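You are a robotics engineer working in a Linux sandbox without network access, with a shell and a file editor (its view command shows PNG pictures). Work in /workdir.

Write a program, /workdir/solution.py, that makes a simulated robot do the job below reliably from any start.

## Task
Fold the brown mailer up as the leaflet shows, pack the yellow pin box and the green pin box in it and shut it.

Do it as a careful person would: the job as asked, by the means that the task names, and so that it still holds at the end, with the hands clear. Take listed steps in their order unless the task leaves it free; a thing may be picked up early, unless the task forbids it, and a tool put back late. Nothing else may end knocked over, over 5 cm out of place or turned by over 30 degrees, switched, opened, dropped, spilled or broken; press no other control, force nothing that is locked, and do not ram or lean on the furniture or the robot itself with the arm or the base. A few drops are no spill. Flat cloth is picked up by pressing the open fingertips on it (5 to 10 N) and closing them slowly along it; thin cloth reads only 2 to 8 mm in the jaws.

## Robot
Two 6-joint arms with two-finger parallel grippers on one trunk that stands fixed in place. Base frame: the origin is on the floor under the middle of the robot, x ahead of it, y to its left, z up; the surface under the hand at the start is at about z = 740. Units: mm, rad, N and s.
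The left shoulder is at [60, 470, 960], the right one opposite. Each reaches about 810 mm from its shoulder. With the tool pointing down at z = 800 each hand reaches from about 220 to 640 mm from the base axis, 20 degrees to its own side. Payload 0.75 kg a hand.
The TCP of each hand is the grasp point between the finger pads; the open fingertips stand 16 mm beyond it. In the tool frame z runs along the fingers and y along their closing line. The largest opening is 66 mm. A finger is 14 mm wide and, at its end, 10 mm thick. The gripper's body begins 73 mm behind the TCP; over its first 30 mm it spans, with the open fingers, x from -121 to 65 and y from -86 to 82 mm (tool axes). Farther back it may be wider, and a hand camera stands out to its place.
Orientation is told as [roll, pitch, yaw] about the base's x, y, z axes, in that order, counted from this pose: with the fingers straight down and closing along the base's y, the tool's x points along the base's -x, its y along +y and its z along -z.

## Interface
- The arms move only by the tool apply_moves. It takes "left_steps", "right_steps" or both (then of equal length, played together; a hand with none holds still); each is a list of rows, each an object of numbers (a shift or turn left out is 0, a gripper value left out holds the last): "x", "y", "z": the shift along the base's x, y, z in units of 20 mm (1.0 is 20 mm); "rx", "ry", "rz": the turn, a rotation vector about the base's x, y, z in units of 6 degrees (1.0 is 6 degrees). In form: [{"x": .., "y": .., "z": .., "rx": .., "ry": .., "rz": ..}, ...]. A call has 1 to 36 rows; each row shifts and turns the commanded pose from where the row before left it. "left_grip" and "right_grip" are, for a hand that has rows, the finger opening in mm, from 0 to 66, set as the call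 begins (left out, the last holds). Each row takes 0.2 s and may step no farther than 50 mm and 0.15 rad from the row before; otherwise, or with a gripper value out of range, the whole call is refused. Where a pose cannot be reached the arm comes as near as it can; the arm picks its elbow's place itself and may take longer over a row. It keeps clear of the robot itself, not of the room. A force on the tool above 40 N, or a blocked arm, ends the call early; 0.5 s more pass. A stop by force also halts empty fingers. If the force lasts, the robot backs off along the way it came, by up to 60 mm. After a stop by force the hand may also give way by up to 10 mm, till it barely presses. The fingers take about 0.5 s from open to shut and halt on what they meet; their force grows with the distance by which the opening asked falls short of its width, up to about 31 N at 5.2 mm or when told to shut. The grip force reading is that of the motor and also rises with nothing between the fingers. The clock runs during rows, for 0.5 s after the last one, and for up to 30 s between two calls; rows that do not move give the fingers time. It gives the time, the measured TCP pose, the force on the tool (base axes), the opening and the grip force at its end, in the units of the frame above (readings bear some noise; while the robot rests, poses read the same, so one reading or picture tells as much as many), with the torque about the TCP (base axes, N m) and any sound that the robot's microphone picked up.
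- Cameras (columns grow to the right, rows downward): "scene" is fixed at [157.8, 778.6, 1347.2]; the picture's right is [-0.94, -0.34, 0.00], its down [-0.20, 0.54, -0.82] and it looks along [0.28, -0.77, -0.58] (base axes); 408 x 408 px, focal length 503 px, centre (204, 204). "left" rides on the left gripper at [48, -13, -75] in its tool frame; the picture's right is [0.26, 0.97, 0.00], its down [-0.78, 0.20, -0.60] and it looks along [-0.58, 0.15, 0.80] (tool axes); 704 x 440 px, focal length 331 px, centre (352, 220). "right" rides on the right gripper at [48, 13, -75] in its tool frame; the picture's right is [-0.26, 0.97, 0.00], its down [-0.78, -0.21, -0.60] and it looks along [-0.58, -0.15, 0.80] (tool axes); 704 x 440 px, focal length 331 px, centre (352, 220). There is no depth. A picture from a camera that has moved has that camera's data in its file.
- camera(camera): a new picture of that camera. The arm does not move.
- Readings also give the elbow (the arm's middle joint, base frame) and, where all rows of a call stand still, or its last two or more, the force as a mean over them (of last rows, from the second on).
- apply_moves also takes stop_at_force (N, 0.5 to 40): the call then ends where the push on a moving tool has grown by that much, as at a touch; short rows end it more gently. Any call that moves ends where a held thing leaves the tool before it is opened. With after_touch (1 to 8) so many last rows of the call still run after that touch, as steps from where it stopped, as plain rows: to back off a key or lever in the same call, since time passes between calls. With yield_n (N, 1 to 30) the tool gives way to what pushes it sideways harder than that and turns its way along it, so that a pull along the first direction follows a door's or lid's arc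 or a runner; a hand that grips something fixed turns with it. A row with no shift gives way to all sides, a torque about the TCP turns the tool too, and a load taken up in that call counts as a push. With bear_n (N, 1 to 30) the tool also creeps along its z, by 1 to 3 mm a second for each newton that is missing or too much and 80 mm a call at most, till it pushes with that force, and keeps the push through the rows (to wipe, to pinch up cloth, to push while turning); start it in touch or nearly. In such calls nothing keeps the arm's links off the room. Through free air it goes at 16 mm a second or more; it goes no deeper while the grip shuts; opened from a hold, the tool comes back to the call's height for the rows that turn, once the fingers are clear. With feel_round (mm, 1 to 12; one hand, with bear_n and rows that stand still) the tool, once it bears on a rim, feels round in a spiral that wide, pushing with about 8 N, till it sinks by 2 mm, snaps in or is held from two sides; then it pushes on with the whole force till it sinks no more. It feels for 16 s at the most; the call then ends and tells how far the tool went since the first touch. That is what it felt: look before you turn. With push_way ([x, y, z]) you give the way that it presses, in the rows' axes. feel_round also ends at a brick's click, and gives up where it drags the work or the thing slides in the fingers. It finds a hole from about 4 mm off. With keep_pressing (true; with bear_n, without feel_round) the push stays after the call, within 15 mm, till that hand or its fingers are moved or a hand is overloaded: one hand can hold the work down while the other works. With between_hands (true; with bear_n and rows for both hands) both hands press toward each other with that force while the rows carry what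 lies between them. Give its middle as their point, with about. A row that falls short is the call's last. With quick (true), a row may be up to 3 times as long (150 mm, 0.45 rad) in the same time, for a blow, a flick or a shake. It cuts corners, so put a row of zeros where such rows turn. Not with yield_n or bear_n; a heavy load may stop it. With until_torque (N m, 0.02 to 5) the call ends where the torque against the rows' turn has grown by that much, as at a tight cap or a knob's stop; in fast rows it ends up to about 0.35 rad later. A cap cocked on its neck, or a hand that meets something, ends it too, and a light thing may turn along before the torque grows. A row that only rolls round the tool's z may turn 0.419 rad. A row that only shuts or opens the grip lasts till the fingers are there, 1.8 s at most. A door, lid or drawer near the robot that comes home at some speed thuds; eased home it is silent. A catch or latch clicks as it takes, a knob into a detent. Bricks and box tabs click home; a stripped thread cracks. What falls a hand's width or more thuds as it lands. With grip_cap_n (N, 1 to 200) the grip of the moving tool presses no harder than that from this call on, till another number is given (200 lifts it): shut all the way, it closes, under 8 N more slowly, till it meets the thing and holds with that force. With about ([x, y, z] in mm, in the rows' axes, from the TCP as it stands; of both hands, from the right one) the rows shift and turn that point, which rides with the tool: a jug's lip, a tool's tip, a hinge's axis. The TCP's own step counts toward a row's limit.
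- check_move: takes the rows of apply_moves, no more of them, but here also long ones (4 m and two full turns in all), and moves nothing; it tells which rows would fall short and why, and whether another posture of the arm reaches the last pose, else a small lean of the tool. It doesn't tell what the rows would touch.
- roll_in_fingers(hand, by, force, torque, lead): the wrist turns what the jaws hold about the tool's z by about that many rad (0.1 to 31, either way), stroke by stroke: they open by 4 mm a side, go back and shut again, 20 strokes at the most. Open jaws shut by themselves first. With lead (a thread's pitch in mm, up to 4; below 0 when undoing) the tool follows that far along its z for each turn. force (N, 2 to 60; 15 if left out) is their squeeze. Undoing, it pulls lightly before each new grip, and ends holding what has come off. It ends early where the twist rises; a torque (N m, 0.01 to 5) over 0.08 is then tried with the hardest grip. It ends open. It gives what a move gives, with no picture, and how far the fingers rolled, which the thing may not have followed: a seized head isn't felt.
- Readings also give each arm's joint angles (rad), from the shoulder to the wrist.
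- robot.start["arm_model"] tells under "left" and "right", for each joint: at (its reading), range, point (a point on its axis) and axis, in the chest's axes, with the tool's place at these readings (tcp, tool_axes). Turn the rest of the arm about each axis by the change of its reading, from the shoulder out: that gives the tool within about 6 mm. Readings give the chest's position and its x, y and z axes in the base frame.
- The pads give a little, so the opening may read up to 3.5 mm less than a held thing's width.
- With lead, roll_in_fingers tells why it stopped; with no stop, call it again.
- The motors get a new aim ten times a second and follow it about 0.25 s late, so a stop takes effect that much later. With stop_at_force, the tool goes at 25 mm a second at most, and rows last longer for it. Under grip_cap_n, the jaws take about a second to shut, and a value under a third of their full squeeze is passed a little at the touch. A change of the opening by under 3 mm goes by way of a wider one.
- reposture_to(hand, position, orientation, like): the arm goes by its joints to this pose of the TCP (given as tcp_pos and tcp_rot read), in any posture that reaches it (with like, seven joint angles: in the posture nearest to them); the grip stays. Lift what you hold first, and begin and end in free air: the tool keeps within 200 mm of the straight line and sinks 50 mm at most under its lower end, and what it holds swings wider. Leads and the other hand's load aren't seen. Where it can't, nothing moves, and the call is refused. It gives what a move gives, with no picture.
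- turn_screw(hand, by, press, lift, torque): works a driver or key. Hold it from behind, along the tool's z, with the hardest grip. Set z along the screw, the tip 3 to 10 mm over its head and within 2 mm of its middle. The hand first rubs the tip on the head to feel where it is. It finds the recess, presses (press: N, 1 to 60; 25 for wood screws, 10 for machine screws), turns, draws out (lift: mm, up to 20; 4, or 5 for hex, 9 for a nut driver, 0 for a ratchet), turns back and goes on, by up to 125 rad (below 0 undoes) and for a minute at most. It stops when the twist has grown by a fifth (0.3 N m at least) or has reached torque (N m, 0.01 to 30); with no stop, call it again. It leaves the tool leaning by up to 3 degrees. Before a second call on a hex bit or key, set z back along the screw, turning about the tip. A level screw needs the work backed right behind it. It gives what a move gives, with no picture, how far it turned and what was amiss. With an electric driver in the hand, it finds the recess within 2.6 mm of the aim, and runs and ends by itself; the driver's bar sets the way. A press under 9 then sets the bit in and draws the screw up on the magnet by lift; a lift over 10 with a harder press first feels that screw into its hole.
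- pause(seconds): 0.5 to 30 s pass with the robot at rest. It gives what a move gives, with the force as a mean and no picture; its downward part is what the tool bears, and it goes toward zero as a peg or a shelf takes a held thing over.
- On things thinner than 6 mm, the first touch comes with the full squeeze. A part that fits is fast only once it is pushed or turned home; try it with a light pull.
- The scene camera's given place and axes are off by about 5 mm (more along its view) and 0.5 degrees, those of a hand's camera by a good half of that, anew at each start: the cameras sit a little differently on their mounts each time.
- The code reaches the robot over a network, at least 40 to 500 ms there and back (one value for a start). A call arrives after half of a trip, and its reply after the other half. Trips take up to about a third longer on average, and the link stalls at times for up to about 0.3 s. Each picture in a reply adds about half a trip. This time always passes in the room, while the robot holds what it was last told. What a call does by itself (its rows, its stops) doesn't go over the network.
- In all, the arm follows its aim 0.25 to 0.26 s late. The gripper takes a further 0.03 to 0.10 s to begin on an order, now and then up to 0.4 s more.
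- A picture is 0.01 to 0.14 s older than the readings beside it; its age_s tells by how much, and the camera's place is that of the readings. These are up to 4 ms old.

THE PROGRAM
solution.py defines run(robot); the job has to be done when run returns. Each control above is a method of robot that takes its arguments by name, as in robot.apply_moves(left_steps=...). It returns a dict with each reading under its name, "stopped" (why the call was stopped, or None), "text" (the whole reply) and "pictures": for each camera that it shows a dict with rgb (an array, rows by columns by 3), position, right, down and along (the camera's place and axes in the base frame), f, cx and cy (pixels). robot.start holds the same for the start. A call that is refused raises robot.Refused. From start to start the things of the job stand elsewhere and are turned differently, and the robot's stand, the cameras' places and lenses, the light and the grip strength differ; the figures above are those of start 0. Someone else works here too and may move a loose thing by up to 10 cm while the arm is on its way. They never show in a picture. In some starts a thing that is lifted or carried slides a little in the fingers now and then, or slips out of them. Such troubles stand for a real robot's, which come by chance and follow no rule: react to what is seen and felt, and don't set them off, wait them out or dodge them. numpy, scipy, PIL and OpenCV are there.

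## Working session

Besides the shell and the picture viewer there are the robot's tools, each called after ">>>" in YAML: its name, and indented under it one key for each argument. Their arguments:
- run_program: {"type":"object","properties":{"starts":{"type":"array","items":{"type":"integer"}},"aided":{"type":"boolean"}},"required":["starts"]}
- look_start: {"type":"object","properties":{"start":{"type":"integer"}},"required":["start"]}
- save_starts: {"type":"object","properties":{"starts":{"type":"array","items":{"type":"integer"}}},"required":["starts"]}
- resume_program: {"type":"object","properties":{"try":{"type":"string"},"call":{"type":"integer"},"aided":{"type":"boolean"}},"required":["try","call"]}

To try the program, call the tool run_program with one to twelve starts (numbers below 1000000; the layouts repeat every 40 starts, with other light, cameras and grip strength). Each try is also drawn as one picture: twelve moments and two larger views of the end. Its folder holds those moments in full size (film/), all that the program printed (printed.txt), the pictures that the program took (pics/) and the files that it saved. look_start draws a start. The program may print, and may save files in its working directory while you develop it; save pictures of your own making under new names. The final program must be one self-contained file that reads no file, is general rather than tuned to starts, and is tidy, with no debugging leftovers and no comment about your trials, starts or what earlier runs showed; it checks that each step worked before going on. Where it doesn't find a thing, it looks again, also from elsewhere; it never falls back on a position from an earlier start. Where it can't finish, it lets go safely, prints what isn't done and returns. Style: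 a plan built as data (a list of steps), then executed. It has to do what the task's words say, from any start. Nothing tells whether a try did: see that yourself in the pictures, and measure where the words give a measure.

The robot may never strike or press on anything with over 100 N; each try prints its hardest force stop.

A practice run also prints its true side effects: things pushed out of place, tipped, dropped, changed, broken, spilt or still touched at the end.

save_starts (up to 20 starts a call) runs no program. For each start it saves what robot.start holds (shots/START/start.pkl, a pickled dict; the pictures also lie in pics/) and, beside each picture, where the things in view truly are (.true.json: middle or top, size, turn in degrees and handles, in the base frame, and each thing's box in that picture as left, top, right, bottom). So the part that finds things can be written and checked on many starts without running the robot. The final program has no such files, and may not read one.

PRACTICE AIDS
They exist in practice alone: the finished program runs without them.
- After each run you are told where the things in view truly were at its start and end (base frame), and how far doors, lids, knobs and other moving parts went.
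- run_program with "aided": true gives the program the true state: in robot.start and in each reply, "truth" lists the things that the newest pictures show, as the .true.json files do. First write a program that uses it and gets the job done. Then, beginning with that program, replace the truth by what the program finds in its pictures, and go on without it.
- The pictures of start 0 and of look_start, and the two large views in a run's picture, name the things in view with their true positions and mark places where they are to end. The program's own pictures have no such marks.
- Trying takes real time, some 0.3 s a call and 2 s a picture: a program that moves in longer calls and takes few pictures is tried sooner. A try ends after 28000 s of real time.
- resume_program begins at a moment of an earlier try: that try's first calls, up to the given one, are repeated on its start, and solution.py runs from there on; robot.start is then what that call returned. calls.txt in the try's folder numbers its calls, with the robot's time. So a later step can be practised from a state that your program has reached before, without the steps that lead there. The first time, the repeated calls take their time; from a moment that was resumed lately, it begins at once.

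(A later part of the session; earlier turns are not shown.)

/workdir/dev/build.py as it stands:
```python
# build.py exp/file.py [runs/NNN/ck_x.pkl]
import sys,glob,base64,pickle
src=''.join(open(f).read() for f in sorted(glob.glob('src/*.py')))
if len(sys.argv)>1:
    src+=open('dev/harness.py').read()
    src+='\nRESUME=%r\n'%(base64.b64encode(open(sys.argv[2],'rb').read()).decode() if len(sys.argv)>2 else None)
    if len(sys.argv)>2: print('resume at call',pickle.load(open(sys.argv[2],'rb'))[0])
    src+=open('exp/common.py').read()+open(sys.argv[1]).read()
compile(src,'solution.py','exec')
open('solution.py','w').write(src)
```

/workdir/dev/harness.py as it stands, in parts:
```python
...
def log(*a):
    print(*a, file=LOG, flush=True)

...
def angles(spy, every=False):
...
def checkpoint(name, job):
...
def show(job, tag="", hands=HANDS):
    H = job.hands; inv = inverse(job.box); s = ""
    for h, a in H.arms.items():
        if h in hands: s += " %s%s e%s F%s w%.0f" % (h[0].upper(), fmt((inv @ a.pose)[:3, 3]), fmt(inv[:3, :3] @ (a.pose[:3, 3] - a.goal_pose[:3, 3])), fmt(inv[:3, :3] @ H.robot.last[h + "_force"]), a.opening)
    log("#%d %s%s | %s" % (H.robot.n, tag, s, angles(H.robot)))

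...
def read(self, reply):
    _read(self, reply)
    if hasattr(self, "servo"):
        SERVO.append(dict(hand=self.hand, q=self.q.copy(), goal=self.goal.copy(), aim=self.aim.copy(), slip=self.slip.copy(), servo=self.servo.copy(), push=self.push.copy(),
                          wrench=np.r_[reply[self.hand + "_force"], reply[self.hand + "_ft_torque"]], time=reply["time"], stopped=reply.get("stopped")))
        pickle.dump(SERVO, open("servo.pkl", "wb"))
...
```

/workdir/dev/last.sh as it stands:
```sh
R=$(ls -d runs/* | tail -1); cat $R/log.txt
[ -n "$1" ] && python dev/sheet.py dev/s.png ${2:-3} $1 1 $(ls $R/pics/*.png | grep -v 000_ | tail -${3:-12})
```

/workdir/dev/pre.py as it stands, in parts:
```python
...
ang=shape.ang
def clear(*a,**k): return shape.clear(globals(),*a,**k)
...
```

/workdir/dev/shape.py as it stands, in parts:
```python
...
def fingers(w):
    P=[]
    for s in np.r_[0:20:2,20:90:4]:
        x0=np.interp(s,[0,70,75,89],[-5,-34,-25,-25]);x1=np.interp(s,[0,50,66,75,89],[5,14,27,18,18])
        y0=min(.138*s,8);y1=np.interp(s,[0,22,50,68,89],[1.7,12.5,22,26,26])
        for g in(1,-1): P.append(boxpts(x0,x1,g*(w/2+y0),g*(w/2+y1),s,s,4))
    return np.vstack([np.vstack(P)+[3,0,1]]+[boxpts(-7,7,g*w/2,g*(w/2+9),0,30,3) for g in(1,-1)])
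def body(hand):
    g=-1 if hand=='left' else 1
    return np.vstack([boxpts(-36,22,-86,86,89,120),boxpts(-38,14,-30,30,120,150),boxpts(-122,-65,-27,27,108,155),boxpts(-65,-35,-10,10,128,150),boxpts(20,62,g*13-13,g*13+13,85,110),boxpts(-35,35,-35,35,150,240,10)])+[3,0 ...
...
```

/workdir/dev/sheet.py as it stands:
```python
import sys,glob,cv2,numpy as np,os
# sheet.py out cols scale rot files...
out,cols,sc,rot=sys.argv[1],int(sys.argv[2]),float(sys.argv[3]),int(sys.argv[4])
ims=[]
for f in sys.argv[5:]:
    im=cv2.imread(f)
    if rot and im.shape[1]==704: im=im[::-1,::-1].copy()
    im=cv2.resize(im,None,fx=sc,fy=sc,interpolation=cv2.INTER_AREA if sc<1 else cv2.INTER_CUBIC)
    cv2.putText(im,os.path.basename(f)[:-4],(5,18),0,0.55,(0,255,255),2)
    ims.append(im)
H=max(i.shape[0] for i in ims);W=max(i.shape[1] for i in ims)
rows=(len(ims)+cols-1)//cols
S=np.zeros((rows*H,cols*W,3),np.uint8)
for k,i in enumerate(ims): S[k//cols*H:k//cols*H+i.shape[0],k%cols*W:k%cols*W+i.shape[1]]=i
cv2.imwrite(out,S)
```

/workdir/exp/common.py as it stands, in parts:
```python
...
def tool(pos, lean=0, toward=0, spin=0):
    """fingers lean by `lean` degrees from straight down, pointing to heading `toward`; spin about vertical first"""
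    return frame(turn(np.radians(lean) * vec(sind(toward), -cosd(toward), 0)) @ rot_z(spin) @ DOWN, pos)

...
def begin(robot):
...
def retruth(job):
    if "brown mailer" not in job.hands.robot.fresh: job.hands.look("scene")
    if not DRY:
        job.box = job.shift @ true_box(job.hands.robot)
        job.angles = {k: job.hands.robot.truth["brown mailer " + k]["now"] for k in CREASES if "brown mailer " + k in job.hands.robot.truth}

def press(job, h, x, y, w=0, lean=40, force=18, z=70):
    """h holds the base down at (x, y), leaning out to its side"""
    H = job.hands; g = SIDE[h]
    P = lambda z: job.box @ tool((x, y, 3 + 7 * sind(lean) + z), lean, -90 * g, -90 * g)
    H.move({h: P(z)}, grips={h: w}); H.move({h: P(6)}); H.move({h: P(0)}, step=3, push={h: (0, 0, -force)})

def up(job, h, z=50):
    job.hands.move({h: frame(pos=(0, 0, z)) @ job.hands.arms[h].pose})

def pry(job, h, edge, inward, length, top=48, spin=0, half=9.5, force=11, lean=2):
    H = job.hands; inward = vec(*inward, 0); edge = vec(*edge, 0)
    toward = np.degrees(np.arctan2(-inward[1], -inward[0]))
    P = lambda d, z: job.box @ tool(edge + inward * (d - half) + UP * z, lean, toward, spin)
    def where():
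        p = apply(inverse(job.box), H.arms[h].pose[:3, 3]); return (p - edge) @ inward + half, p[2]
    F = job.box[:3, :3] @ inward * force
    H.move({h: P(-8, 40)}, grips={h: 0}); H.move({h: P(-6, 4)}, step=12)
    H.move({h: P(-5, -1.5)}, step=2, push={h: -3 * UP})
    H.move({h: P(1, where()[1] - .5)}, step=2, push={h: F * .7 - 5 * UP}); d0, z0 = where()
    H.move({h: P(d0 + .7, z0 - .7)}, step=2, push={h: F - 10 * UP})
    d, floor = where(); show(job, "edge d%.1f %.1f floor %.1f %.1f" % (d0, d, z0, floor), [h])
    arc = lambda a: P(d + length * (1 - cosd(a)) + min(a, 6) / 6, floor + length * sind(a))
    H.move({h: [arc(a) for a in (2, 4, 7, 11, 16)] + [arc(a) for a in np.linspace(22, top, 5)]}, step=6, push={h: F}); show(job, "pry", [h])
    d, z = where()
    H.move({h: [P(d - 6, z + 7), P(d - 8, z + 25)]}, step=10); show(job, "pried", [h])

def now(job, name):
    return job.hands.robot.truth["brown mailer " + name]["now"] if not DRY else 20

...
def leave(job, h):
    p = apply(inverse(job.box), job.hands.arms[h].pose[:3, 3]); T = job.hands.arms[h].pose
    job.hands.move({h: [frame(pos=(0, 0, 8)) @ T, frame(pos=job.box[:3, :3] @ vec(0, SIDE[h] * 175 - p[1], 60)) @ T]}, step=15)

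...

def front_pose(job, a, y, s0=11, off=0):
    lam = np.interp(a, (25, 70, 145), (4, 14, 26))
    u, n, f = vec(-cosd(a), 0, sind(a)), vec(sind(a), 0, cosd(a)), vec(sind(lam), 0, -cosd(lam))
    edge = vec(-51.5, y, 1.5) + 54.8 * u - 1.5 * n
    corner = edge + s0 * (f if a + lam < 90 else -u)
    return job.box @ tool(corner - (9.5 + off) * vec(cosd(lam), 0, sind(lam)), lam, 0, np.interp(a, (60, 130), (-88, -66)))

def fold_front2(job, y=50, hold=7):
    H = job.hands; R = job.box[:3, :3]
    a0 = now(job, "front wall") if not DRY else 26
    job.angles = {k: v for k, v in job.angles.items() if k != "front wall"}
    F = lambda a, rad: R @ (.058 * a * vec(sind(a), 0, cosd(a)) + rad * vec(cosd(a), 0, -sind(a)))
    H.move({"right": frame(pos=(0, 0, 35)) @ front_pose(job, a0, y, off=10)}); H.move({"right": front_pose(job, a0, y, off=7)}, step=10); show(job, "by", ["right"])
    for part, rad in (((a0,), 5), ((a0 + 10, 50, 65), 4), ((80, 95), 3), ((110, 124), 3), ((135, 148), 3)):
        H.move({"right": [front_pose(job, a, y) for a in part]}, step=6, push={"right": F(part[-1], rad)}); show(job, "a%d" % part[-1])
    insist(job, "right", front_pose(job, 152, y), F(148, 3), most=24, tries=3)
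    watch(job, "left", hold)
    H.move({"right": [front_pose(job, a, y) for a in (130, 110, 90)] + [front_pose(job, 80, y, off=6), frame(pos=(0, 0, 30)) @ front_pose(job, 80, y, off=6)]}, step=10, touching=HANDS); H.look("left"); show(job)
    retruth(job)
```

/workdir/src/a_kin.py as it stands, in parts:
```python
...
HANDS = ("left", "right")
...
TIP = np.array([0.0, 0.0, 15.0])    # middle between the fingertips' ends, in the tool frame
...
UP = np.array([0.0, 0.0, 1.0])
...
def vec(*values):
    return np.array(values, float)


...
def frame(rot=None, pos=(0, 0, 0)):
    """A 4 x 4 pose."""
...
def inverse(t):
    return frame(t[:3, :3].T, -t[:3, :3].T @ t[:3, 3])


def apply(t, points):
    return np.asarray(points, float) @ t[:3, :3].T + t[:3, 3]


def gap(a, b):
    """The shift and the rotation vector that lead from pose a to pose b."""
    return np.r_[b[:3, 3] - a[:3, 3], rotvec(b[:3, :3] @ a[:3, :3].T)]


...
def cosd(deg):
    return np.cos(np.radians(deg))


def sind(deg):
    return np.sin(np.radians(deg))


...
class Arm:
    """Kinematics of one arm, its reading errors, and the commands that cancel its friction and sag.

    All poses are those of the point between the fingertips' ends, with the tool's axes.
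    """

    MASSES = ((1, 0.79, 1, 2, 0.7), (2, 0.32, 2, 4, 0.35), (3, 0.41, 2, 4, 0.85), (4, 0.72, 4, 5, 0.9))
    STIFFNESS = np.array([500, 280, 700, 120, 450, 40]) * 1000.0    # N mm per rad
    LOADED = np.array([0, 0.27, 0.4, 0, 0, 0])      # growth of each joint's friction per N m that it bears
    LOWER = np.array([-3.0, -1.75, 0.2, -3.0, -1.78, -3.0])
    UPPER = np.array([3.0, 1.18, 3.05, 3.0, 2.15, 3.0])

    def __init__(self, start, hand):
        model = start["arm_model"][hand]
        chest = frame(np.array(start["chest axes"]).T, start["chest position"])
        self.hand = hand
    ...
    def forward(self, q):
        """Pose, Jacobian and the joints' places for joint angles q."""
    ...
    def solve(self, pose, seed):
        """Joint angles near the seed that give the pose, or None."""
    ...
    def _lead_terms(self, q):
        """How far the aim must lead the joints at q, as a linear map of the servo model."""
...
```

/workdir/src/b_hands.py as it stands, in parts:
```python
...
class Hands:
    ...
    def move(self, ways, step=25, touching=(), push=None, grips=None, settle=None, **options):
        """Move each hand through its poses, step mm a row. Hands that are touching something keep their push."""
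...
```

```bash
cd /workdir; sh dev/last.sh | cut -c1-75; cat > dev/stiff.py <<'EOF'
import sys,pickle
exec(open('dev/pre.py').read())
L=[r for f in sys.argv[1:] for r in pickle.load(open(f+'/servo.pkl','rb'))]
for h in HANDS:
    a=A[h];D=[];T=[]
    for r in L:
        if r['hand']!=h: continue
        pose,J,_=a.forward(r['q']);F=r['wrench'][:3];M=r['wrench'][3:]+np.cross(-pose[:3,:3]@TIP/1000,F)
        a.slip=r['slip'];_,terms,_=a._lead_terms(r['q']);s=r['servo'].copy();s[6:12]=0
        D.append(np.degrees(np.linalg.solve(J,gap(pose,r['aim'])-terms@s)));T.append(-(J[:3].T@F/1000+J[3:].T@M))
    D=np.array(D);T=np.array(T)
    if D[:,1].std()<1e-3: continue
    for d,t in zip(D,T): print(np.round(d,2),np.round(t,2))
    for j in range(6):
        c=np.polyfit(np.radians(D[:,j]),T[:,j],1);print(h,j,c,np.corrcoef(D[:,j],T[:,j])[0,1])
EOF
python dev/stiff.py $(ls -d runs/* | tail -1)
```

```text
#105 (0, 0, -15) R(-141,-121,-1) e(0,0,-0) F(3,5,16) w0 | B=80 lbe=-11 ?rbe
#106 (12, 0, -15) R(-141,-121,-1) e(0,0,-0) F(-3,2,12) w0 | B=80 lbe=-11 ?r
#107 (-12, 0, -15) R(-141,-121,-1) e(0,0,-0) F(8,9,14) w0 | B=80 lbe=-11 ?r
#108 (0, 0, -15) R(-141,-121,-1) e(0,0,-0) F(0,-1,10) w0 | B=80 lbe=-11 ?rb
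#109 (0, 8, -15) R(-141,-121,-1) e(0,0,-0) F(2,1,10) w0 | B=80 lbe=-11 ?rbe
#110 (0, -8, -15) R(-141,-121,-1) e(0,0,-0) F(4,12,12) w0 | B=80 lbe=-11 ?r
#111 (0, 0, -5) R(-141,-121,-1) e(0,0,0) F(-4,-5,0) w0 | B=80 lbe=-11 ?rbe=
#116 (0, 0, -15) R(-128,-63,2) e(0,0,0) F(8,12,4) w0 | B=80 lbe=-11 ?rbe=-1
#117 (12, 0, -15) R(-128,-63,2) e(0,0,0) F(-2,6,-0) w0 | B=80 lbe=-11 ?rbe=
#118 (-12, 0, -15) R(-128,-64,2) e(0,0,0) F(8,7,3) w0 | B=80 lbe=-11 ?rbe=-
#119 (0, 0, -15) R(-128,-64,2) e(-1,-1,0) F(2,2,4) w0 | B=80 lbe=-11 ?rbe=-
#120 (0, 8, -15) R(-128,-64,2) e(-1,-1,0) F(3,2,2) w0 | B=80 lbe=-11 ?rbe=-
#121 (0, -8, -15) R(-129,-64,2) e(-1,-1,0) F(8,15,6) w0 | B=80 lbe=-11 ?rbe
#122 (0, 0, -5) R(-128,-64,2) e(-1,-1,0) F(0,2,-3) w0 | B=80 lbe=-11 ?rbe=-
#127 (0, 0, -15) R(109,-182,3) e(0,0,0) F(8,2,6) w0 | B=80 lbe=-11 rbe=-11 
#128 (12, 0, -15) R(109,-182,3) e(0,0,0) F(-7,0,1) w0 | B=80 lbe=-11 rbe=-1
#129 (-12, 0, -15) R(109,-182,3) e(0,0,0) F(5,1,5) w0 | B=80 lbe=-11 rbe=-1
#130 (0, 0, -15) R(108,-182,3) e(-1,-1,0) F(1,1,4) w0 | B=80 lbe=-11 rbe=-1
#131 (0, 8, -15) R(108,-182,3) e(-1,-1,0) F(4,-2,2) w0 | B=80 lbe=-11 rbe=-
#132 (0, -8, -15) R(108,-182,3) e(-1,-1,0) F(-1,2,3) w0 | B=80 lbe=-11 rbe=
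#133 (0, 0, -5) R(108,-182,3) e(-1,-1,0) F(6,2,-6) w0 | B=80 lbe=-11 rbe=-1
[-0.01  3.2   0.67  0.12 -0.53 -0.85] [-1.1   9.4  -0.04  0.02 -2.9   0.05]
[ 0.01  3.15  0.77  0.3  -0.61 -0.94] [-1.46 10.17  0.51 -0.2  -3.12 -0.01]
[ 0.07  3.03  0.83  0.1  -0.71 -0.7 ] [-1.26  9.42  0.58 -0.12 -2.92  0.07]
[ 0.07  3.02  0.87  0.13 -0.71 -0.73] [-1.16  9.7   1.19 -0.25 -2.79  0.1 ]
[ 0.06  3.01  0.88  0.13 -0.7  -0.75] [-1.19  9.78  1.41 -0.35 -2.77  0.07]
[ 0.05  3.    0.9   0.14 -0.7  -0.77] [-1.19 10.29  1.69 -0.41 -2.71  0.07]
[ 0.05  2.99  0.94  0.17 -0.7  -0.8 ] [-0.93 10.05  1.63 -0.44 -2.78  0.02]
[ 0.05  2.98  0.96  0.19 -0.7  -0.82] [-0.59 10.16  1.66 -0.42 -2.64  0.05]
[ 0.03  3.01  0.93  0.11 -0.64 -0.78] [-1.45  9.64  1.7  -0.28 -2.78  0.18]
[ 0.03  3.03  0.95  0.17 -0.64 -0.84] [-0.98 10.07  1.99 -0.53 -2.55  0.04]
[ 0.03  3.05  0.84 -0.21 -0.62 -0.51] [-0.4   9.92  2.06 -0.45 -2.43  0.11]
[ 0.05  3.    0.94 -0.03 -0.71 -0.6 ] [-0.68  9.72  1.9  -0.39 -2.54  0.12]
[ 0.05  2.99  0.97 -0.01 -0.71 -0.64] [-0.73  9.65  2.32 -0.49 -2.44  0.13]
[ 0.05  2.99  0.94 -0.14 -0.64 -0.59] [-0.93  9.72  2.77 -0.62 -2.59  0.13]
[ 0.02  2.98  0.95 -0.15 -0.62 -0.6 ] [-1.01  9.76  2.31 -0.39 -2.42  0.22]
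[ 0.01  2.99  0.96 -0.13 -0.61 -0.64] [-0.48  9.48  2.38 -0.52 -2.36  0.12]
[ 0.    2.98  0.98 -0.12 -0.61 -0.65] [-0.03 10.04  2.89 -0.64 -2.11  0.13]
[ 0.01  2.98  1.   -0.1  -0.61 -0.67] [-0.82 10.22  3.17 -0.77 -2.46  0.08]
[ 0.01  2.98  1.   -0.1  -0.61 -0.67] [-0.21 10.47  3.18 -0.76 -2.31  0.1 ]
[ 0.01  2.96  1.04 -0.07 -0.61 -0.71] [-0.35 10.46  3.49 -0.7  -2.44  0.2 ]
[ 0.04  2.92  1.12  0.1  -0.7  -0.78] [-0.16 10.46  3.61 -0.79 -2.09  0.17]
[ 0.04  2.92  1.12  0.1  -0.7  -0.78] [-0.19  9.71  2.95 -0.59 -2.14  0.19]
[ 0.05  2.89  1.14  0.02 -0.74 -0.69] [-0.38  9.84  3.06 -0.69 -2.24  0.13]
[ 0.05  2.89  1.14  0.02 -0.74 -0.69] [-0.31 10.41  3.55 -0.73 -2.27  0.22]
[ 0.08  2.85  1.21  0.07 -0.76 -0.73] [-0.9  10.06  4.38 -0.83 -2.49  0.29]
[ 0.06  2.86  1.2   0.05 -0.75 -0.73] [-0.32 10.16  3.67 -0.79 -2.16  0.18]
[ 0.05  2.85  1.22  0.05 -0.74 -0.75] [-0.37  9.45  3.01 -0.57 -2.07  0.22]
[ 0.05  2.85  1.22  0.05 -0.74 -0.75] [ 0.13 10.45  3.79 -0.84 -1.97  0.17]
[ 0.05  2.86  1.22  0.07 -0.74 -0.76] [-0.52 10.04  3.61 -0.78 -2.17  0.17]
[ 0.05  2.86  1.22  0.07 -0.74 -0.76] [-0.2   9.93  3.53 -0.79 -2.16  0.14]
[ 0.05  2.86  1.22  0.07 -0.74 -0.76] [-0.43  9.78  3.74 -0.74 -2.15  0.24]
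[ 0.04  2.86  1.24  0.07 -0.73 -0.78] [-0.43 10.19  3.96 -0.9  -2.11  0.14]
[ 0.05  2.85  1.26  0.09 -0.74 -0.8 ] [ 0.04  9.86  3.68 -0.77 -2.03  0.19]
left 0 [ 2.83 -0.64] 0.0023938466676161484
left 1 [-57.17  12.91] -0.26909158346426837
left 2 [373.26  -4.1 ] 0.9135465985535356
left 3 [32.91 -0.58] 0.2851825822423372
left 4 [-125.97   -3.93] -0.4341334595353392
left 5 [12.17  0.29] 0.266330070618947
[ 0.38  1.27 -0.94 -0.31  0.53  0.58] [ 0.22 -1.18 -5.1  -0.1  -2.58 -0.01]
[-0.32  1.68  0.03  0.27 -0.43 -0.75] [ 0.1   2.27  2.02  0.02  0.27 -0.04]
[-0.17  1.48 -0.5   0.15 -0.05 -0.2 ] [-0.11  3.21 -1.78  0.01 -2.2   0.06]
[ 0.11  1.21  0.5  -0.13 -0.17  0.35] [0.07 7.23 5.36 0.19 0.81 0.05]
[-0.33  0.96  0.37 -0.8  -0.3   0.37] [-1.51  4.35  2.11 -0.69 -0.13 -0.13]
[0.67 1.5  0.92 0.29 0.05 0.64] [0.98 7.67 7.4  0.6  2.08 0.07]
[ 0.2   1.25  0.42 -0.38 -0.09  0.64] [-0.01  3.49  1.29  0.04 -0.34  0.  ]
[ 0.4   0.93  0.35 -0.15 -0.29  0.65] [ 0.42  3.78  2.22  0.21 -0.03  0.01]
[-0.1   1.55  0.99 -0.28  0.08  0.26] [-0.79  6.75  7.22 -0.38  2.21 -0.09]
[ 0.13  0.48  0.24 -0.16  0.02  0.38] [-0.34 -0.64 -2.08 -0.09 -0.73  0.02]
[ 0.38 -1.46 -0.38 -0.38  0.71  0.68] [ 0.53 -3.42 -2.19  0.02  0.24 -0.07]
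[ 0.08  1.05  0.45  0.46 -0.35 -0.25] [-0.08  2.98  3.02 -0.22  0.7   0.02]
[ 0.03  1.23  0.2   0.21 -0.04 -0.57] [ 0.28  3.12  2.52 -0.09  0.5   0.05]
[-0.12  2.07 -0.45  0.78 -1.17 -1.16] [ 0.45  5.73 -3.66  0.35 -2.92 -0.02]
[-0.05  0.92  0.57 -0.91  0.35  0.74] [ 0.72  4.5   6.79 -0.28  2.48  0.11]
[-0.65  0.6   0.3  -0.9   0.18  0.11] [-1.84  0.9   1.9  -0.55  0.43 -0.06]
[ 0.35  1.07  1.11  0.37  0.56 -0.41] [ 1.64  3.56  5.28 -0.11  2.47  0.04]
[-0.08  1.    0.54 -0.35  0.09  0.45] [ 0.58  2.29  2.23 -0.15  0.79 -0.05]
[ 0.04  0.6   0.39  0.33 -0.06 -0.24] [0.43 1.38 1.74 0.05 0.61 0.09]
[-0.36  1.12  1.08 -0.18  0.21 -0.23] [-0.02  5.65  8.18 -0.59  2.81  0.05]
[-0.1  -0.34  0.25 -0.31  0.18  0.29] [-0.24 -0.46  0.49  0.02  0.54  0.05]
[-0.   -1.33 -0.32 -0.35  0.01  0.57] [-0.5  -4.35 -3.5   0.09 -0.62 -0.06]
[-0.25  1.74 -1.31  0.35  0.83 -0.27] [-1.93 -1.2  -5.47  0.66 -3.25  0.04]
[ 0.    1.59 -0.51  0.61 -0.6  -0.62] [-1.82 -0.15 -4.35  0.48 -3.22  0.07]
[ 0.23  2.08 -0.13  0.59 -0.89 -0.93] [-0.88  3.74 -4.85  0.62 -4.14 -0.11]
[-0.08  1.08  0.29 -0.74  0.03  0.3 ] [ 1.19  4.75  4.59 -0.67  1.67 -0.  ]
[-0.48  0.35 -0.2  -0.52 -0.23 -0.19] [-1.84 -0.49 -1.89 -0.17 -1.32 -0.06]
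[ 0.27  1.35  0.38 -0.75  0.44  0.13] [ 1.17  3.75  3.24 -0.51  1.12 -0.04]
[-0.09  1.18  0.17 -0.49 -0.06  0.12] [-0.5   1.89  1.2  -0.32 -0.2   0.09]
[ 0.31  0.97  0.13  0.01 -0.02 -0.33] [ 1.78  1.51  1.42 -0.03  0.46 -0.08]
[-0.53  1.25  0.21 -0.84 -0.03 -0.21] [-1.12  1.61  0.85 -0.66  0.03 -0.12]
[-0.13 -0.46 -0.03  0.03 -0.06 -0.09] [ 0.84 -1.95  0.65  0.06  1.22 -0.03]
[ 0.24 -1.71  0.38  0.05 -0.32  0.12] [ 0.18 -4.6  -2.99  0.77 -0.04  0.03]
right 0 [118.48  -0.06] 0.6173752112992027
right 1 [141.42  -0.06] 0.7292723443625914
right 2 [353.03  -0.  ] 0.8668436658009241
right 3 [34.24  0.04] 0.7199730141743601
right 4 [93.9   0.04] 0.38308103670295796
right 5 [ 0.51 -0.  ] 0.06823325780463077
```

```bash
cd /workdir; cat > /tmp/k.py <<'EOF'
import sys,pickle
exec(open('dev/pre.py').read())
from scipy.optimize import least_squares
L=[r for r in pickle.load(open('runs/041_start38/servo.pkl','rb')) if r['hand']=='right'];a=A['right']
G=[L[3:10],L[14:21],L[25:32]]
def res(k):
    K=np.exp(k)*1000;out=[]
    for g in G:
        E=[]
        for r in g:
            pose,J,_=a.forward(r['q']);d=gap(pose,r['aim'])[:3]
            E.append(r['wrench'][:3]+np.linalg.solve(J[:3]@(J[:3]/K).T,d))
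        E=np.array(E);out.append((E-E.mean(0)).ravel())
    return np.r_[np.concatenate(out),(k-np.log([250,280,500,80,300,40]))*1.5]
print([g[0]['push'] for g in G])
s=least_squares(res,np.log([250,280,500,80,300,40]));print(np.exp(s.x),res(s.x).std(),res(np.log([500,280,700,120,450,40]))[:-6].std());print(res(s.x)[:63].reshape(-1,3).T)
EOF
python /tmp/k.py
```

```text
[array([  0.,   0., -15.]), array([  0.,   0., -15.]), array([  0.,   0., -15.])]
[ 242.17  208.05 2149.46   23.3   101.51   40.  ] 2.3213924427986257 3.7690796427559023
[[ 2.57 -0.23  1.11 -1.2   0.93  0.91 -4.09  4.   -0.38 -3.47 -0.39  0.11  2.51 -2.37  4.08 -4.07 -2.79 -0.5   1.55 -2.55  4.28]
 [ 2.86  0.38  2.3  -2.91  1.42  2.15 -6.2   4.29  0.33 -4.61 -1.75  2.37  1.46 -2.08  0.83 -1.49 -0.12  1.18  0.42 -0.42 -0.4 ]
 [ 4.63  1.21  1.81 -2.1  -0.22 -0.96 -4.37  0.7  -2.3   0.53 -2.16 -2.15  2.41  2.96  2.2   1.57  0.94 -1.38 -1.51 -2.11  0.29]]
```

```bash
cd /workdir; sed -i 's/np.array(\[500, 280, 700, 120, 450, 40\])/np.array([220, 260, 600, 55, 220, 40])/' src/a_kin.py; cat >> exp/common.py <<'EOF'

def pry_front(job, y=-18, force=8):
    H = job.hands; h = "right"; R = job.box[:3, :3]
    job.angles = {k: v for k, v in job.angles.items() if k != "front wall"}
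    P = lambda x, z, lean=0: job.box @ tool((x - 9.5, y, z + 9.5 * sind(lean)), lean, 0, -90)
    where = lambda: apply(inverse(job.box), H.arms[h].pose[:3, 3])[[0, 2]] + [9.5, 0]
    F = R @ vec(force, 0, 0)
    H.move({h: P(-114, 30)}, grips={h: 0}); H.move({h: P(-113, 4)}, step=12)
    H.move({h: P(-112, -1.5)}, step=2, push={h: -3 * UP})
    H.move({h: P(-106, where()[1] - .5)}, step=2, push={h: F * .7 - 3 * UP}); x, z = where(); show(job, "edge", [h])
    H.move({h: [P(x + .5, z + k) for k in (2, 4, 6, 8, 10)]}, step=3, push={h: F}); show(job, "lift", [h])
    H.move({h: [P(x - 5, z + 9)]}, step=3); show(job, "off", [h])
    H.move({h: P(x - 5, z - .5, 5)}, step=3, push={h: -2 * UP}); show(job, "down", [h])
    H.move({h: P(x + 1.5, where()[1] - 9.5 * sind(5) - .3, 5)}, step=3, push={h: F * .7 - UP}); show(job, "edge", [h])
    arc = lambda a: P(x + 54.8 * (1 - cosd(a)), z + 54.8 * sind(a) - np.interp(a, (6, 30), (6, 8)), np.interp(a, (6, 45), (5, 12)))
    for part in ((9, 13, 18), (24, 30), (38, 46, 54)):
        H.move({h: [arc(a) for a in part]}, step=5, push={h: F * .8}); show(job, "a%d" % part[-1], [h])
    H.move({h: [arc(45), frame(pos=R @ vec(-12, 0, 0)) @ arc(32), frame(pos=R @ vec(-12, 0, 35)) @ arc(32)]}, step=10); show(job, "pried", [h])
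EOF
cat > exp/e10.py <<'EOF'
def main(robot):
    job, H = begin(robot)
    retruth(job)
    H.move({"right": [job.box @ tool((-105, -170, 80), 0, 0, -45), job.box @ tool((-115, -25, 45), 0, 0, -90)]})
    pry_front(job); up(job, "left", 30); leave(job, "left"); retruth(job)
    press(job, "left", -5, 150, 64, 38, 24, z=30); retruth(job); checkpoint("pried", job)
    fold_front2(job, y=58, hold=(1, 6, 10, 15)); checkpoint("front", job)
EOF
python dev/build.py exp/e10.py runs/040_start38/ck_hold.pkl; python dev/dry.py 38
```

```text
resume at call 101
dry ok, time 43
WARN {'right shelf': 0} H.move({h: [arc(45), frame(pos=R @ vec(-12, 0, 0)) @ arc(32), frame(po
WARN {'hands': -5} H.move({"right": [front_pose(job, a, y) for a in part]}, step=6, push=
WARN {'hands': -1} H.move({h: pose}, step=3, push={h: push}); show(job, "insist " + fmt(j
WARN {'hands': -5} H.move({"right": [front_pose(job, a, y) for a in (130, 110, 90)] + [fr
```

```bash
cd /workdir; sed -i 's/y=58/y=50/; s/-5, 150, 64, 38/-5, 150, 64, 42/' exp/e10.py; python dev/build.py exp/e10.py runs/040_start38/ck_hold.pkl; python dev/dry.py 38
```

```text
resume at call 101
dry ok, time 43
WARN {'right shelf': 0} H.move({h: [arc(45), frame(pos=R @ vec(-12, 0, 0)) @ arc(32), frame(po
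```

>>> resume_program:
  try: "runs/040_start38"
  call: 101
  aided: true

```text
start 38: the program ran to its end; ended at 243 s after 20 calls; force stops 1, the hardest at 40 N; side effects: pin mailer left inner is still touched; picture: runs/042_start38/film.png
truly, at the start (base frame, mm): brown mailer middle [343.0, 13.0, 741.0], turned -92.0 degrees; yellow pin box middle [388.0, 283.0, 748.0], turned -130.0 degrees; brown mailer inside top [347.0, 12.0, 743.0], turned -92.0 degrees; green pin box middle [416.0, -288.0, 748.0], turned 139.0 degrees; brown mailer left outer wall middle [347.0, 133.0, 741.0], turned to -0.0 degrees (shut 90.0, open 0.0); brown mailer left wall top middle [348.0, 164.0, 741.0], turned to -0.0 degrees (shut 90.0, open 0.0); brown mailer left front ear middle [269.0, 127.0, 741.0], turned to -0.0 degrees (shut 90.0, open 0.0); brown mailer left inner wall middle [349.0, 194.0, 741.0], turned to -0.0 degrees (shut 90.0, open 0.0); brown mailer left back ear middle [424.0, 123.0, 741.0], turned to 0.0 degrees (shut 90.0, open 0.0); brown mailer front wall middle [265.0, 15.0, 741.0], turned to 0.0 degrees (shut 90.0, open 0.0); brown mailer back wall middle [423.0, 10.0, 741.0], turned to -0.0 degrees (shut 90.0, open 0.0); brown mailer left lid wing middle [503.0, 110.0, 741.0], turned to 0.0 degrees (shut 90.0, open 0.0); brown mailer right wall top middle [339.0, -139.0, 741.0], turned to -0.0 degrees (shut 90.0, open 0.0); brown mailer right outer wall middle [340.0, -108.0, 741.0], turned to -0.0 degrees (shut 90.0, open 0.0); brown mailer right inner wall middle [338.0, -169.0, 741.0], turned to -0.0 degrees (shut 90.0, open 0.0); brown mailer right back ear middle [418.0, -102.0, 741.0], turned to 0.0 degrees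 (shut 90.0, open 0.0)
truly, at the end (base frame, mm): brown mailer middle [415.0, -10.0, 742.0], turned -86.0 degrees; yellow pin box middle [388.0, 283.0, 748.0], turned -130.0 degrees; brown mailer inside top [419.0, -10.0, 743.0], turned -86.0 degrees; green pin box middle [416.0, -288.0, 748.0], turned 139.0 degrees; brown mailer left wall top middle [405.0, 141.0, 742.0], turned to -0.6 degrees (shut 90.0, open 0.0); brown mailer left inner wall middle [403.0, 171.0, 742.0], turned to 0.7 degrees (shut 90.0, open 0.0); brown mailer left outer wall middle [407.0, 110.0, 742.0], turned to 0.0 degrees (shut 90.0, open 0.0); brown mailer front wall middle [336.0, -16.0, 742.0], turned to 0.7 degrees (shut 90.0, open 0.0); brown mailer left front ear middle [330.0, 97.0, 742.0], turned to 0.6 degrees (shut 90.0, open 0.0); brown mailer left back ear middle [468.0, 105.0, 767.0], turned to -10.8 degrees (shut 90.0, open 0.0); brown mailer left lid wing middle [478.0, 96.0, 845.0], turned to 0.3 degrees (shut 90.0, open 0.0); brown mailer right front ear middle [345.0, -128.0, 742.0], turned to 0.0 degrees (shut 90.0, open 0.0); brown mailer back wall middle [471.0, -7.0, 769.0], turned to 79.9 degrees (shut 90.0, open 0.0); brown mailer lid middle [485.0, -6.0, 845.0], turned to 0.0 degrees (shut 90.0, open 0.0); brown mailer right outer wall middle [423.0, -131.0, 742.0], turned to 0.0 degrees (shut 90.0, open 0.0); brown mailer tuck flap middle [498.0, -5.0, 917.0], turned to 0.1 degrees (shut 90.0, open 0.0)
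truly, parts that move: brown mailer left outer wall turns from 90 (shut) to 0 (open) degrees: -0 at the start, -0.1 to 0.4 on the way, 0 at the end; brown mailer left wall top turns from 90 (shut) to 0 (open) degrees: -0 at the start, -0.7 to 0.1 on the way, -0.6 at the end; brown mailer left front ear turns from 90 (shut) to 0 (open) degrees: -0 at the start, -0 to 0.6 on the way, 0.6 at the end; brown mailer left inner wall turns from 90 (shut) to 0 (open) degrees: -0 at the start, -0 to 0.9 on the way, 0.7 at the end; brown mailer left back ear turns from 90 (shut) to 0 (open) degrees: 0 at the start, -10.8 to 0 on the way, -10.8 at the end; brown mailer front wall turns from 90 (shut) to 0 (open) degrees: 0 at the start, 0 to 5.9 on the way, 0.7 at the end; brown mailer back wall turns from 90 (shut) to 0 (open) degrees: -0 at the start, -0 to 80.2 on the way, 79.9 at the end; brown mailer left lid wing turns from 90 (shut) to 0 (open) degrees: 0 at the start, 0 to 0.3 on the way, 0.3 at the end
TROUBLE a move was stopped: stopped in row 4 (right hand): the force on the tool passed its limit at 40 N (the readings are from after the stop); the commanded pose is now the measured one fold_front2(job, y=50, hold=(1, 6, 10, 15)); checkpoint("front", job)
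```

```bash
cd /workdir; sh dev/last.sh
```

```text
#106 edge R(-116,-18,-0) e(-1,0,0) F(-14,-17,8) w0 | B=80 lbe=-11 ?rbe=-11 ?rw=4 M=(403,-16,741)/-90/0
#107 lift R(-111,-20,6) e(5,-2,-4) F(-6,-3,-13) w0 | F=6 B=80 lbe=-11 ?rbe=-11 ?rw=4 M=(407,-15,741)/-88/0
#108 off R(-120,-18,10) e(1,0,1) F(9,19,-7) w0 | B=80 lbe=-11 ?rbe=-11 ?rw=4 M=(407,-15,741)/-88/0
#109 down R(-120,-19,1) e(2,-1,0) F(8,16,-4) w0 | B=80 lbe=-11 ?rbe=-11 ?rw=4 M=(407,-15,741)/-88/0
#110 edge R(-109,-19,1) e(6,-1,1) F(-11,-19,8) w0 | B=80 lbe=-11 ?rbe=-11 ?rw=4 M=(407,-15,741)/-88/0
#111 a18 R(-104,-21,14) e(10,-3,3) F(8,17,-9) w0 | B=80 lbe=-11 ?rbe=-11 ?rw=4 M=(407,-15,741)/-88/0
#112 a30 R(-100,-23,23) e(10,-5,2) F(8,19,-8) w0 | B=80 lbe=-11 ?rbe=-11 ?rw=4 M=(407,-15,741)/-88/0
#113 a54 R(-83,-19,41) e(11,-1,3) F(-1,-1,-9) w0 | B=80 lbe=-11 ?rbe=-11 ?rw=4 M=(407,-15,741)/-88/0
#114 pried R(-120,-17,57) e(0,1,-1) F(0,-3,-9) w0 | B=80 lbe=-11 ?rbe=-11 ?rw=4 M=(407,-15,741)/-88/0
== checkpoint pried call 119 time 239.7
TROUBLE a move was stopped: stopped in row 4 (right hand): the force on the tool passed its limit at 40 N (the readings are from after the stop); the commanded pose is now the measured one
```

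```bash
cd /workdir; cat > /tmp/t.py <<'EOF'
exec(open('dev/pre.py').read())
from scipy.spatial import cKDTree
s=open('exp/common.py').read();exec(s[s.index('def front_pose'):s.index('def fold_front2')])
class J: box=np.eye(4)
def cl(h,T,w): return np.vstack([apply(T,shape.fingers(w)),apply(T,shape.body(h))])
for x,y,w,lean,tw in((18,84,0,52,-90),(18,84,10,52,-90),(20,84,6,55,-90),(16,80,6,55,-90),(20,80,6,55,-85)):
    T=tool((x,y,3+7*sind(lean)),lean,tw,tw)
    print(x,y,w,lean,tw,clear('left',T,w,ang(F=148,B=88,lfe=-25,lbe=-5),14,('base','lo','lt','li')),clear('left',T,w,ang(F=135,B=88,lfe=0),14,('base','lo','lt','li')))
    for yp in(40,50,60):
        print('   ',yp,[round(cKDTree(cl('left',T,w)).query(cl('right',P,0))[0].min()) for P in [tool((-116,yp,0),0,0,-90),tool((-100,yp,38),0,0,-90)]+[front_pose(J,a,yp) for a in(60,90,120,150)]])
EOF
python /tmp/t.py
```

```text
18 84 0 52 -90 {'F': 9, 'lfe': 11, 'lbe': 13, 'lw': 12, 'lw^': 9} {'F': 13, 'lfe': 12, 'lbe': 9, 'lw': 12, 'lw^': 9}
    40 [36, 32, 33, 16, 7, 7]
    50 [28, 23, 25, 9, 2, 2]
    60 [23, 16, 20, 6, 2, 2]
18 84 10 52 -90 {'F': 5, 'lfe': 7, 'lbe': 8, 'lw': 8, 'lw^': 9} {'F': 11, 'lfe': 8, 'lbe': 4, 'lw': 8, 'lw^': 9}
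    40 [36, 32, 33, 16, 7, 7]
    50 [28, 23, 25, 9, 2, 2]
    60 [23, 16, 20, 6, 2, 2]
20 84 6 55 -90 {'F': 8, 'lfe': 11, 'lbe': 8, 'lw': 12, 'lw^': 8, 'table': (2, 4)} {'lfe': 12, 'lbe': 4, 'lw': 12, 'lw^': 8, 'table': (2, 4)}
    40 [40, 40, 41, 24, 13, 12]
    50 [33, 31, 33, 16, 7, 7]
    60 [27, 22, 26, 11, 2, 1]
16 80 6 55 -90 {'F': 5, 'lfe': 6, 'lbe': 11, 'lw': 11, 'lw^': 11, 'table': (2, 4)} {'F': 9, 'lfe': 7, 'lbe': 7, 'lw': 11, 'lw^': 11, 'table': (2, 4)}
    40 [35, 36, 36, 19, 7, 8]
    50 [27, 27, 27, 10, 3, 2]
    60 [22, 18, 20, 5, 2, 1]
20 80 6 55 -85 {'F': 6, 'lfe': 6, 'lbe': 11, 'lw': 12, 'lw^': 11, 'table': (2, 4)} {'F': 10, 'lfe': 7, 'lbe': 8, 'lw': 12, 'lw^': 11, 'table': (2, 4)}
    40 [28, 34, 35, 18, 8, 7]
    50 [22, 25, 27, 11, 2, 1]
    60 [20, 17, 21, 6, 1, 2]
```

```bash
cd /workdir; cat > exp/e10.py <<'EOF'
def main(robot):
    job, H = begin(robot)
    retruth(job); up(job, "left", 30); press(job, "left", 17, 84, 4, 52, 24, z=25); retruth(job)
    H.move({"right": [job.box @ tool((-105, -170, 80), 0, 0, -45), job.box @ tool((-115, 25, 45), 0, 0, -90)]})
    pry(job, "right", (-106.3, 52), (1, 0), 54.8, spin=-90, force=9, top=44); retruth(job); checkpoint("pried", job)
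    if now(job, "front wall") > 8: fold_front2(job, y=30, hold=(1, 6, 10, 15)); checkpoint("front", job)
EOF
python - <<'EOF'
s=open('/workdir/exp/common.py').read()
s=s.replace("""    H.move({h: P(d0 + .7, z0 - .7)}, step=2, push={h: F - 10 * UP})
    d, floor = where()""","""    d, floor = where()""").replace("push={h: F * .7 - 5 * UP}); d0, z0 = where()","push={h: F * .8 - 4 * UP}); d0, z0 = where()")
s=s.replace("""    H.move({h: [arc(a) for a in (2, 4, 7, 11, 16)] + [arc(a) for a in np.linspace(22, top, 5)]}, step=6, push={h: F}); show(job, "pry", [h])
    d, z = where()
    H.move({h: [P(d - 6, z + 7), P(d - 8, z + 25)]}, step=10); show(job, "pried", [h])""","""    H.move({h: [arc(a) for a in (2, 4, 7, 11, 16)]}, step=6, push={h: F}); show(job, "pry", [h])
    H.move({h: [arc(a) for a in np.linspace(22, top, 5)]}, step=6, push={h: F}, touching=[h]); show(job, "pry", [h])
    d, z = where()
    H.move({h: [P(d - 14, z), P(d - 16, z + 15)]}, step=10); show(job, "pried", [h])""")
open('/workdir/exp/common.py','w').write(s)
EOF
python dev/build.py exp/e10.py runs/040_start38/ck_hold.pkl; python dev/dry.py 38
```

```text
resume at call 101
dry ok, time 32
WARN {'hands': -2} H.move({"right": [front_pose(job, a, y) for a in part]}, step=6, push=
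WARN {'hands': -1} H.move({"right": [front_pose(job, a, y) for a in (130, 110, 90)] + [fr
```

```bash
cd /workdir; sed -i 's/y=30/y=24/' exp/e10.py; python dev/build.py exp/e10.py runs/040_start38/ck_hold.pkl; python dev/dry.py 38
```

```text
resume at call 101
dry ok, time 33
```

>>> resume_program:
  try: "runs/040_start38"
  call: 101
  aided: true

```text
start 38: the program ran to its end; ended at 282 s after 31 calls; force stops 0; side effects: pin mailer is still touched; picture: runs/043_start38/film.png
truly, at the start (base frame, mm): brown mailer middle [343.0, 13.0, 741.0], turned -92.0 degrees; yellow pin box middle [388.0, 283.0, 748.0], turned -130.0 degrees; brown mailer inside top [347.0, 12.0, 743.0], turned -92.0 degrees; green pin box middle [416.0, -288.0, 748.0], turned 139.0 degrees; brown mailer left outer wall middle [347.0, 133.0, 741.0], turned to -0.0 degrees (shut 90.0, open 0.0); brown mailer left wall top middle [348.0, 164.0, 741.0], turned to -0.0 degrees (shut 90.0, open 0.0); brown mailer left front ear middle [269.0, 127.0, 741.0], turned to -0.0 degrees (shut 90.0, open 0.0); brown mailer left inner wall middle [349.0, 194.0, 741.0], turned to -0.0 degrees (shut 90.0, open 0.0); brown mailer left back ear middle [424.0, 123.0, 741.0], turned to 0.0 degrees (shut 90.0, open 0.0); brown mailer front wall middle [265.0, 15.0, 741.0], turned to 0.0 degrees (shut 90.0, open 0.0); brown mailer back wall middle [423.0, 10.0, 741.0], turned to -0.0 degrees (shut 90.0, open 0.0); brown mailer left lid wing middle [503.0, 110.0, 741.0], turned to 0.0 degrees (shut 90.0, open 0.0); brown mailer right wall top middle [339.0, -139.0, 741.0], turned to -0.0 degrees (shut 90.0, open 0.0); brown mailer right outer wall middle [340.0, -108.0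, 741.0], turned to -0.0 degrees (shut 90.0, open 0.0); brown mailer right inner wall middle [338.0, -169.0, 741.0], turned to -0.0 degrees (shut 90.0, open 0.0); brown mailer right back ear middle [418.0, -102.0, 741.0], turned to 0.0 degrees (shut 90.0, open 0.0)
truly, at the end (base frame, mm): brown mailer middle [419.0, -9.0, 741.0], turned -88.0 degrees; yellow pin box middle [388.0, 283.0, 748.0], turned -130.0 degrees; brown mailer inside top [423.0, -8.0, 743.0], turned -88.0 degrees; brown mailer left outer wall middle [415.0, 112.0, 742.0], turned to 0.2 degrees (shut 90.0, open 0.0); brown mailer left back ear middle [476.0, 105.0, 766.0], turned to -10.7 degrees (shut 90.0, open 0.0); brown mailer left wall top middle [414.0, 143.0, 742.0], turned to 0.1 degrees (shut 90.0, open 0.0); brown mailer front wall middle [367.0, -10.0, 769.0], turned to 90.1 degrees (shut 90.0, open 0.0); brown mailer left front ear middle [355.0, 100.0, 768.0], turned to -22.6 degrees (shut 90.0, open 0.0); brown mailer left inner wall middle [413.0, 173.0, 742.0], turned to 0.0 degrees (shut 90.0, open 0.0); brown mailer back wall middle [476.0, -7.0, 769.0], turned to 78.1 degrees (shut 90.0, open 0.0); brown mailer left lid wing middle [489.0, 95.0, 845.0], turned to -0.5 degrees (shut 90.0, open 0.0); brown mailer lid middle [492.0, -6.0, 844.0], turned to -0.0 degrees (shut 90.0, open 0.0); brown mailer right outer wall middle [422.0, -129.0, 742.0], turned to 0.1 degrees (shut 90.0, open 0.0); brown mailer right lid wing middle [494.0, -108.0, 845.0], turned to 3.4 degrees (shut 90.0, open 0.0); brown mailer right back ear middle [483.0, -119.0, 766.0], turned to -10.7 degrees (shut 90.0, open 0.0); leaflet middle [705.0, -109.0, 873.0], turned -94.0 degrees
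truly, parts that move: brown mailer left outer wall turns from 90 (shut) to 0 (open) degrees: -0 at the start, -0 to 0.4 on the way, 0.2 at the end; brown mailer left wall top turns from 90 (shut) to 0 (open) degrees: -0 at the start, -0 to 0.1 on the way, 0.1 at the end; brown mailer left front ear turns from 90 (shut) to 0 (open) degrees: -0 at the start, -44.1 to 0.6 on the way, -22.6 at the end; brown mailer left inner wall turns from 90 (shut) to 0 (open) degrees: -0 at the start, -0 to -0 on the way, 0 at the end; brown mailer left back ear turns from 90 (shut) to 0 (open) degrees: 0 at the start, -10.8 to 0 on the way, -10.7 at the end; brown mailer front wall turns from 90 (shut) to 0 (open) degrees: 0 at the start, 0 to 150.7 on the way, 90.1 at the end; brown mailer back wall turns from 90 (shut) to 0 (open) degrees: -0 at the start, -0 to 80.2 on the way, 78.1 at the end; brown mailer left lid wing turns from 90 (shut) to 0 (open) degrees: 0 at the start, -0.5 to 0.3 on the way, -0.5 at the end
```

```bash
cd /workdir; sh dev/last.sh
```

```text
#110 edge d-0.6 -0.6 floor 0.2 0.2 R(-116,51,0) e(-2,-1,0) F(-18,-30,11) w0 | B=78 lbe=-11 ?rbe=-11 ?rw=4 M=(404,-12,741)/-92/0
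#111 pry R(-111,52,13) e(2,0,-3) F(0,18,-12) w0 | F=13 B=78 lbe=-11 ?rbe=-11 ?rw=4 M=(407,-12,742)/-91/0
#112 pry R(-99,50,35) e(1,-2,-3) F(-12,-12,3) w0 | F=39 B=78 lbe=-11 ?rbe=-11 ?rw=4 M=(410,-11,741)/-91/0
#113 pried R(-113,54,52) e(2,2,2) F(0,-2,-8) w0 | F=15 B=78 lbe=-11 rbe=-11 ?rw=4 M=(410,-11,741)/-91/0
== checkpoint pried call 113 time 228.7
#115 by R(-119,23,4) e(1,-1,2) F(-6,-12,5) w0 | F=15 B=78 lbe=-11 ?rbe=-11 ?rw=4 M=(410,-11,741)/-91/0
#116 a15 L(12,80,8) e(4,0,-1) F(-4,3,22) w4 R(-114,23,4) e(-1,-1,1) F(-13,-23,4) w0 | F=16 B=78 lbe=-11 ?rbe=-11 ?rw=4 M=(411,-11,741)/-91/0
#117 a65 L(14,81,8) e(6,1,-1) F(-1,3,22) w4 R(-85,23,36) e(-2,-1,-2) F(-6,-4,-6) w0 | F=61 B=78 lbe=-11 ?rbe=-11 ?rw=4 M=(413,-10,742)/-90/0
#118 a95 L(14,81,8) e(6,1,-1) F(-2,3,23) w4 R(-58,23,40) e(0,-1,-2) F(-13,-22,4) w0 | F=95 B=78 lbe=-11 rbe=-11 ?rw=4 M=(413,-11,741)/-90/0
#119 a124 L(14,81,8) e(6,1,-1) F(-2,2,23) w4 R(-36,22,32) e(1,-2,-3) F(-4,-4,6) w0 | F=126 B=78 lbe=-11 rbe=-11 ?rw=4 M=(413,-11,741)/-90/0
#120 a148 L(14,82,8) e(6,2,-1) F(-2,3,22) w4 R(-27,24,24) e(-3,0,2) F(-7,-6,14) w0 | F=140 B=78 lfe=-12 rfe=-9 lbe=-11 rbe=-11 ?rw=4 M=(414,-10,741)/-90/0
#121 insist (11,12,-18) R(-23,24,21) e(-1,0,2) F(-16,-26,17) w0 | F=145 B=78 lfe=-25 rfe=-22 lbe=-11 rbe=-11 ?rw=4 M=(415,-10,741)/-89/0
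#122 insist (11,13,-17) R(-22,25,20) e(0,1,1) F(-15,-21,15) w0 | F=147 B=78 lfe=-31 rfe=-28 lbe=-11 rbe=-11 ?rw=4 M=(416,-10,741)/-89/0
#124 t244 | F=148 B=78 lfe=-32 rfe=-31 lbe=-11 rbe=-11 ?rw=4 M=(416,-9,741)/-89/0
#126 t251 | F=148 B=78 lfe=-34 rfe=-35 lbe=-11 rbe=-11 ?rw=4 M=(417,-9,741)/-88/0
#128 t262 | F=150 B=78 lfe=-39 rfe=-40 lbe=-11 rbe=-11 ?rw=4 M=(418,-9,741)/-88/0
#130 t278 | F=151 B=78 lfe=-44 rfe=-44 lbe=-11 rbe=-11 ?rw=4 M=(419,-8,741)/-88/0
#132  L(17,84,8) e(9,4,-1) F(1,4,22) w4 R(-77,27,70) e(-1,3,0) F(-1,-1,-9) w0 | F=90 B=78 lfe=-23 rfe=-23 lbe=-11 ?rbe=-11 rw=3 M=(419,-9,741)/-88/0
== checkpoint front call 132 time 281.6
```

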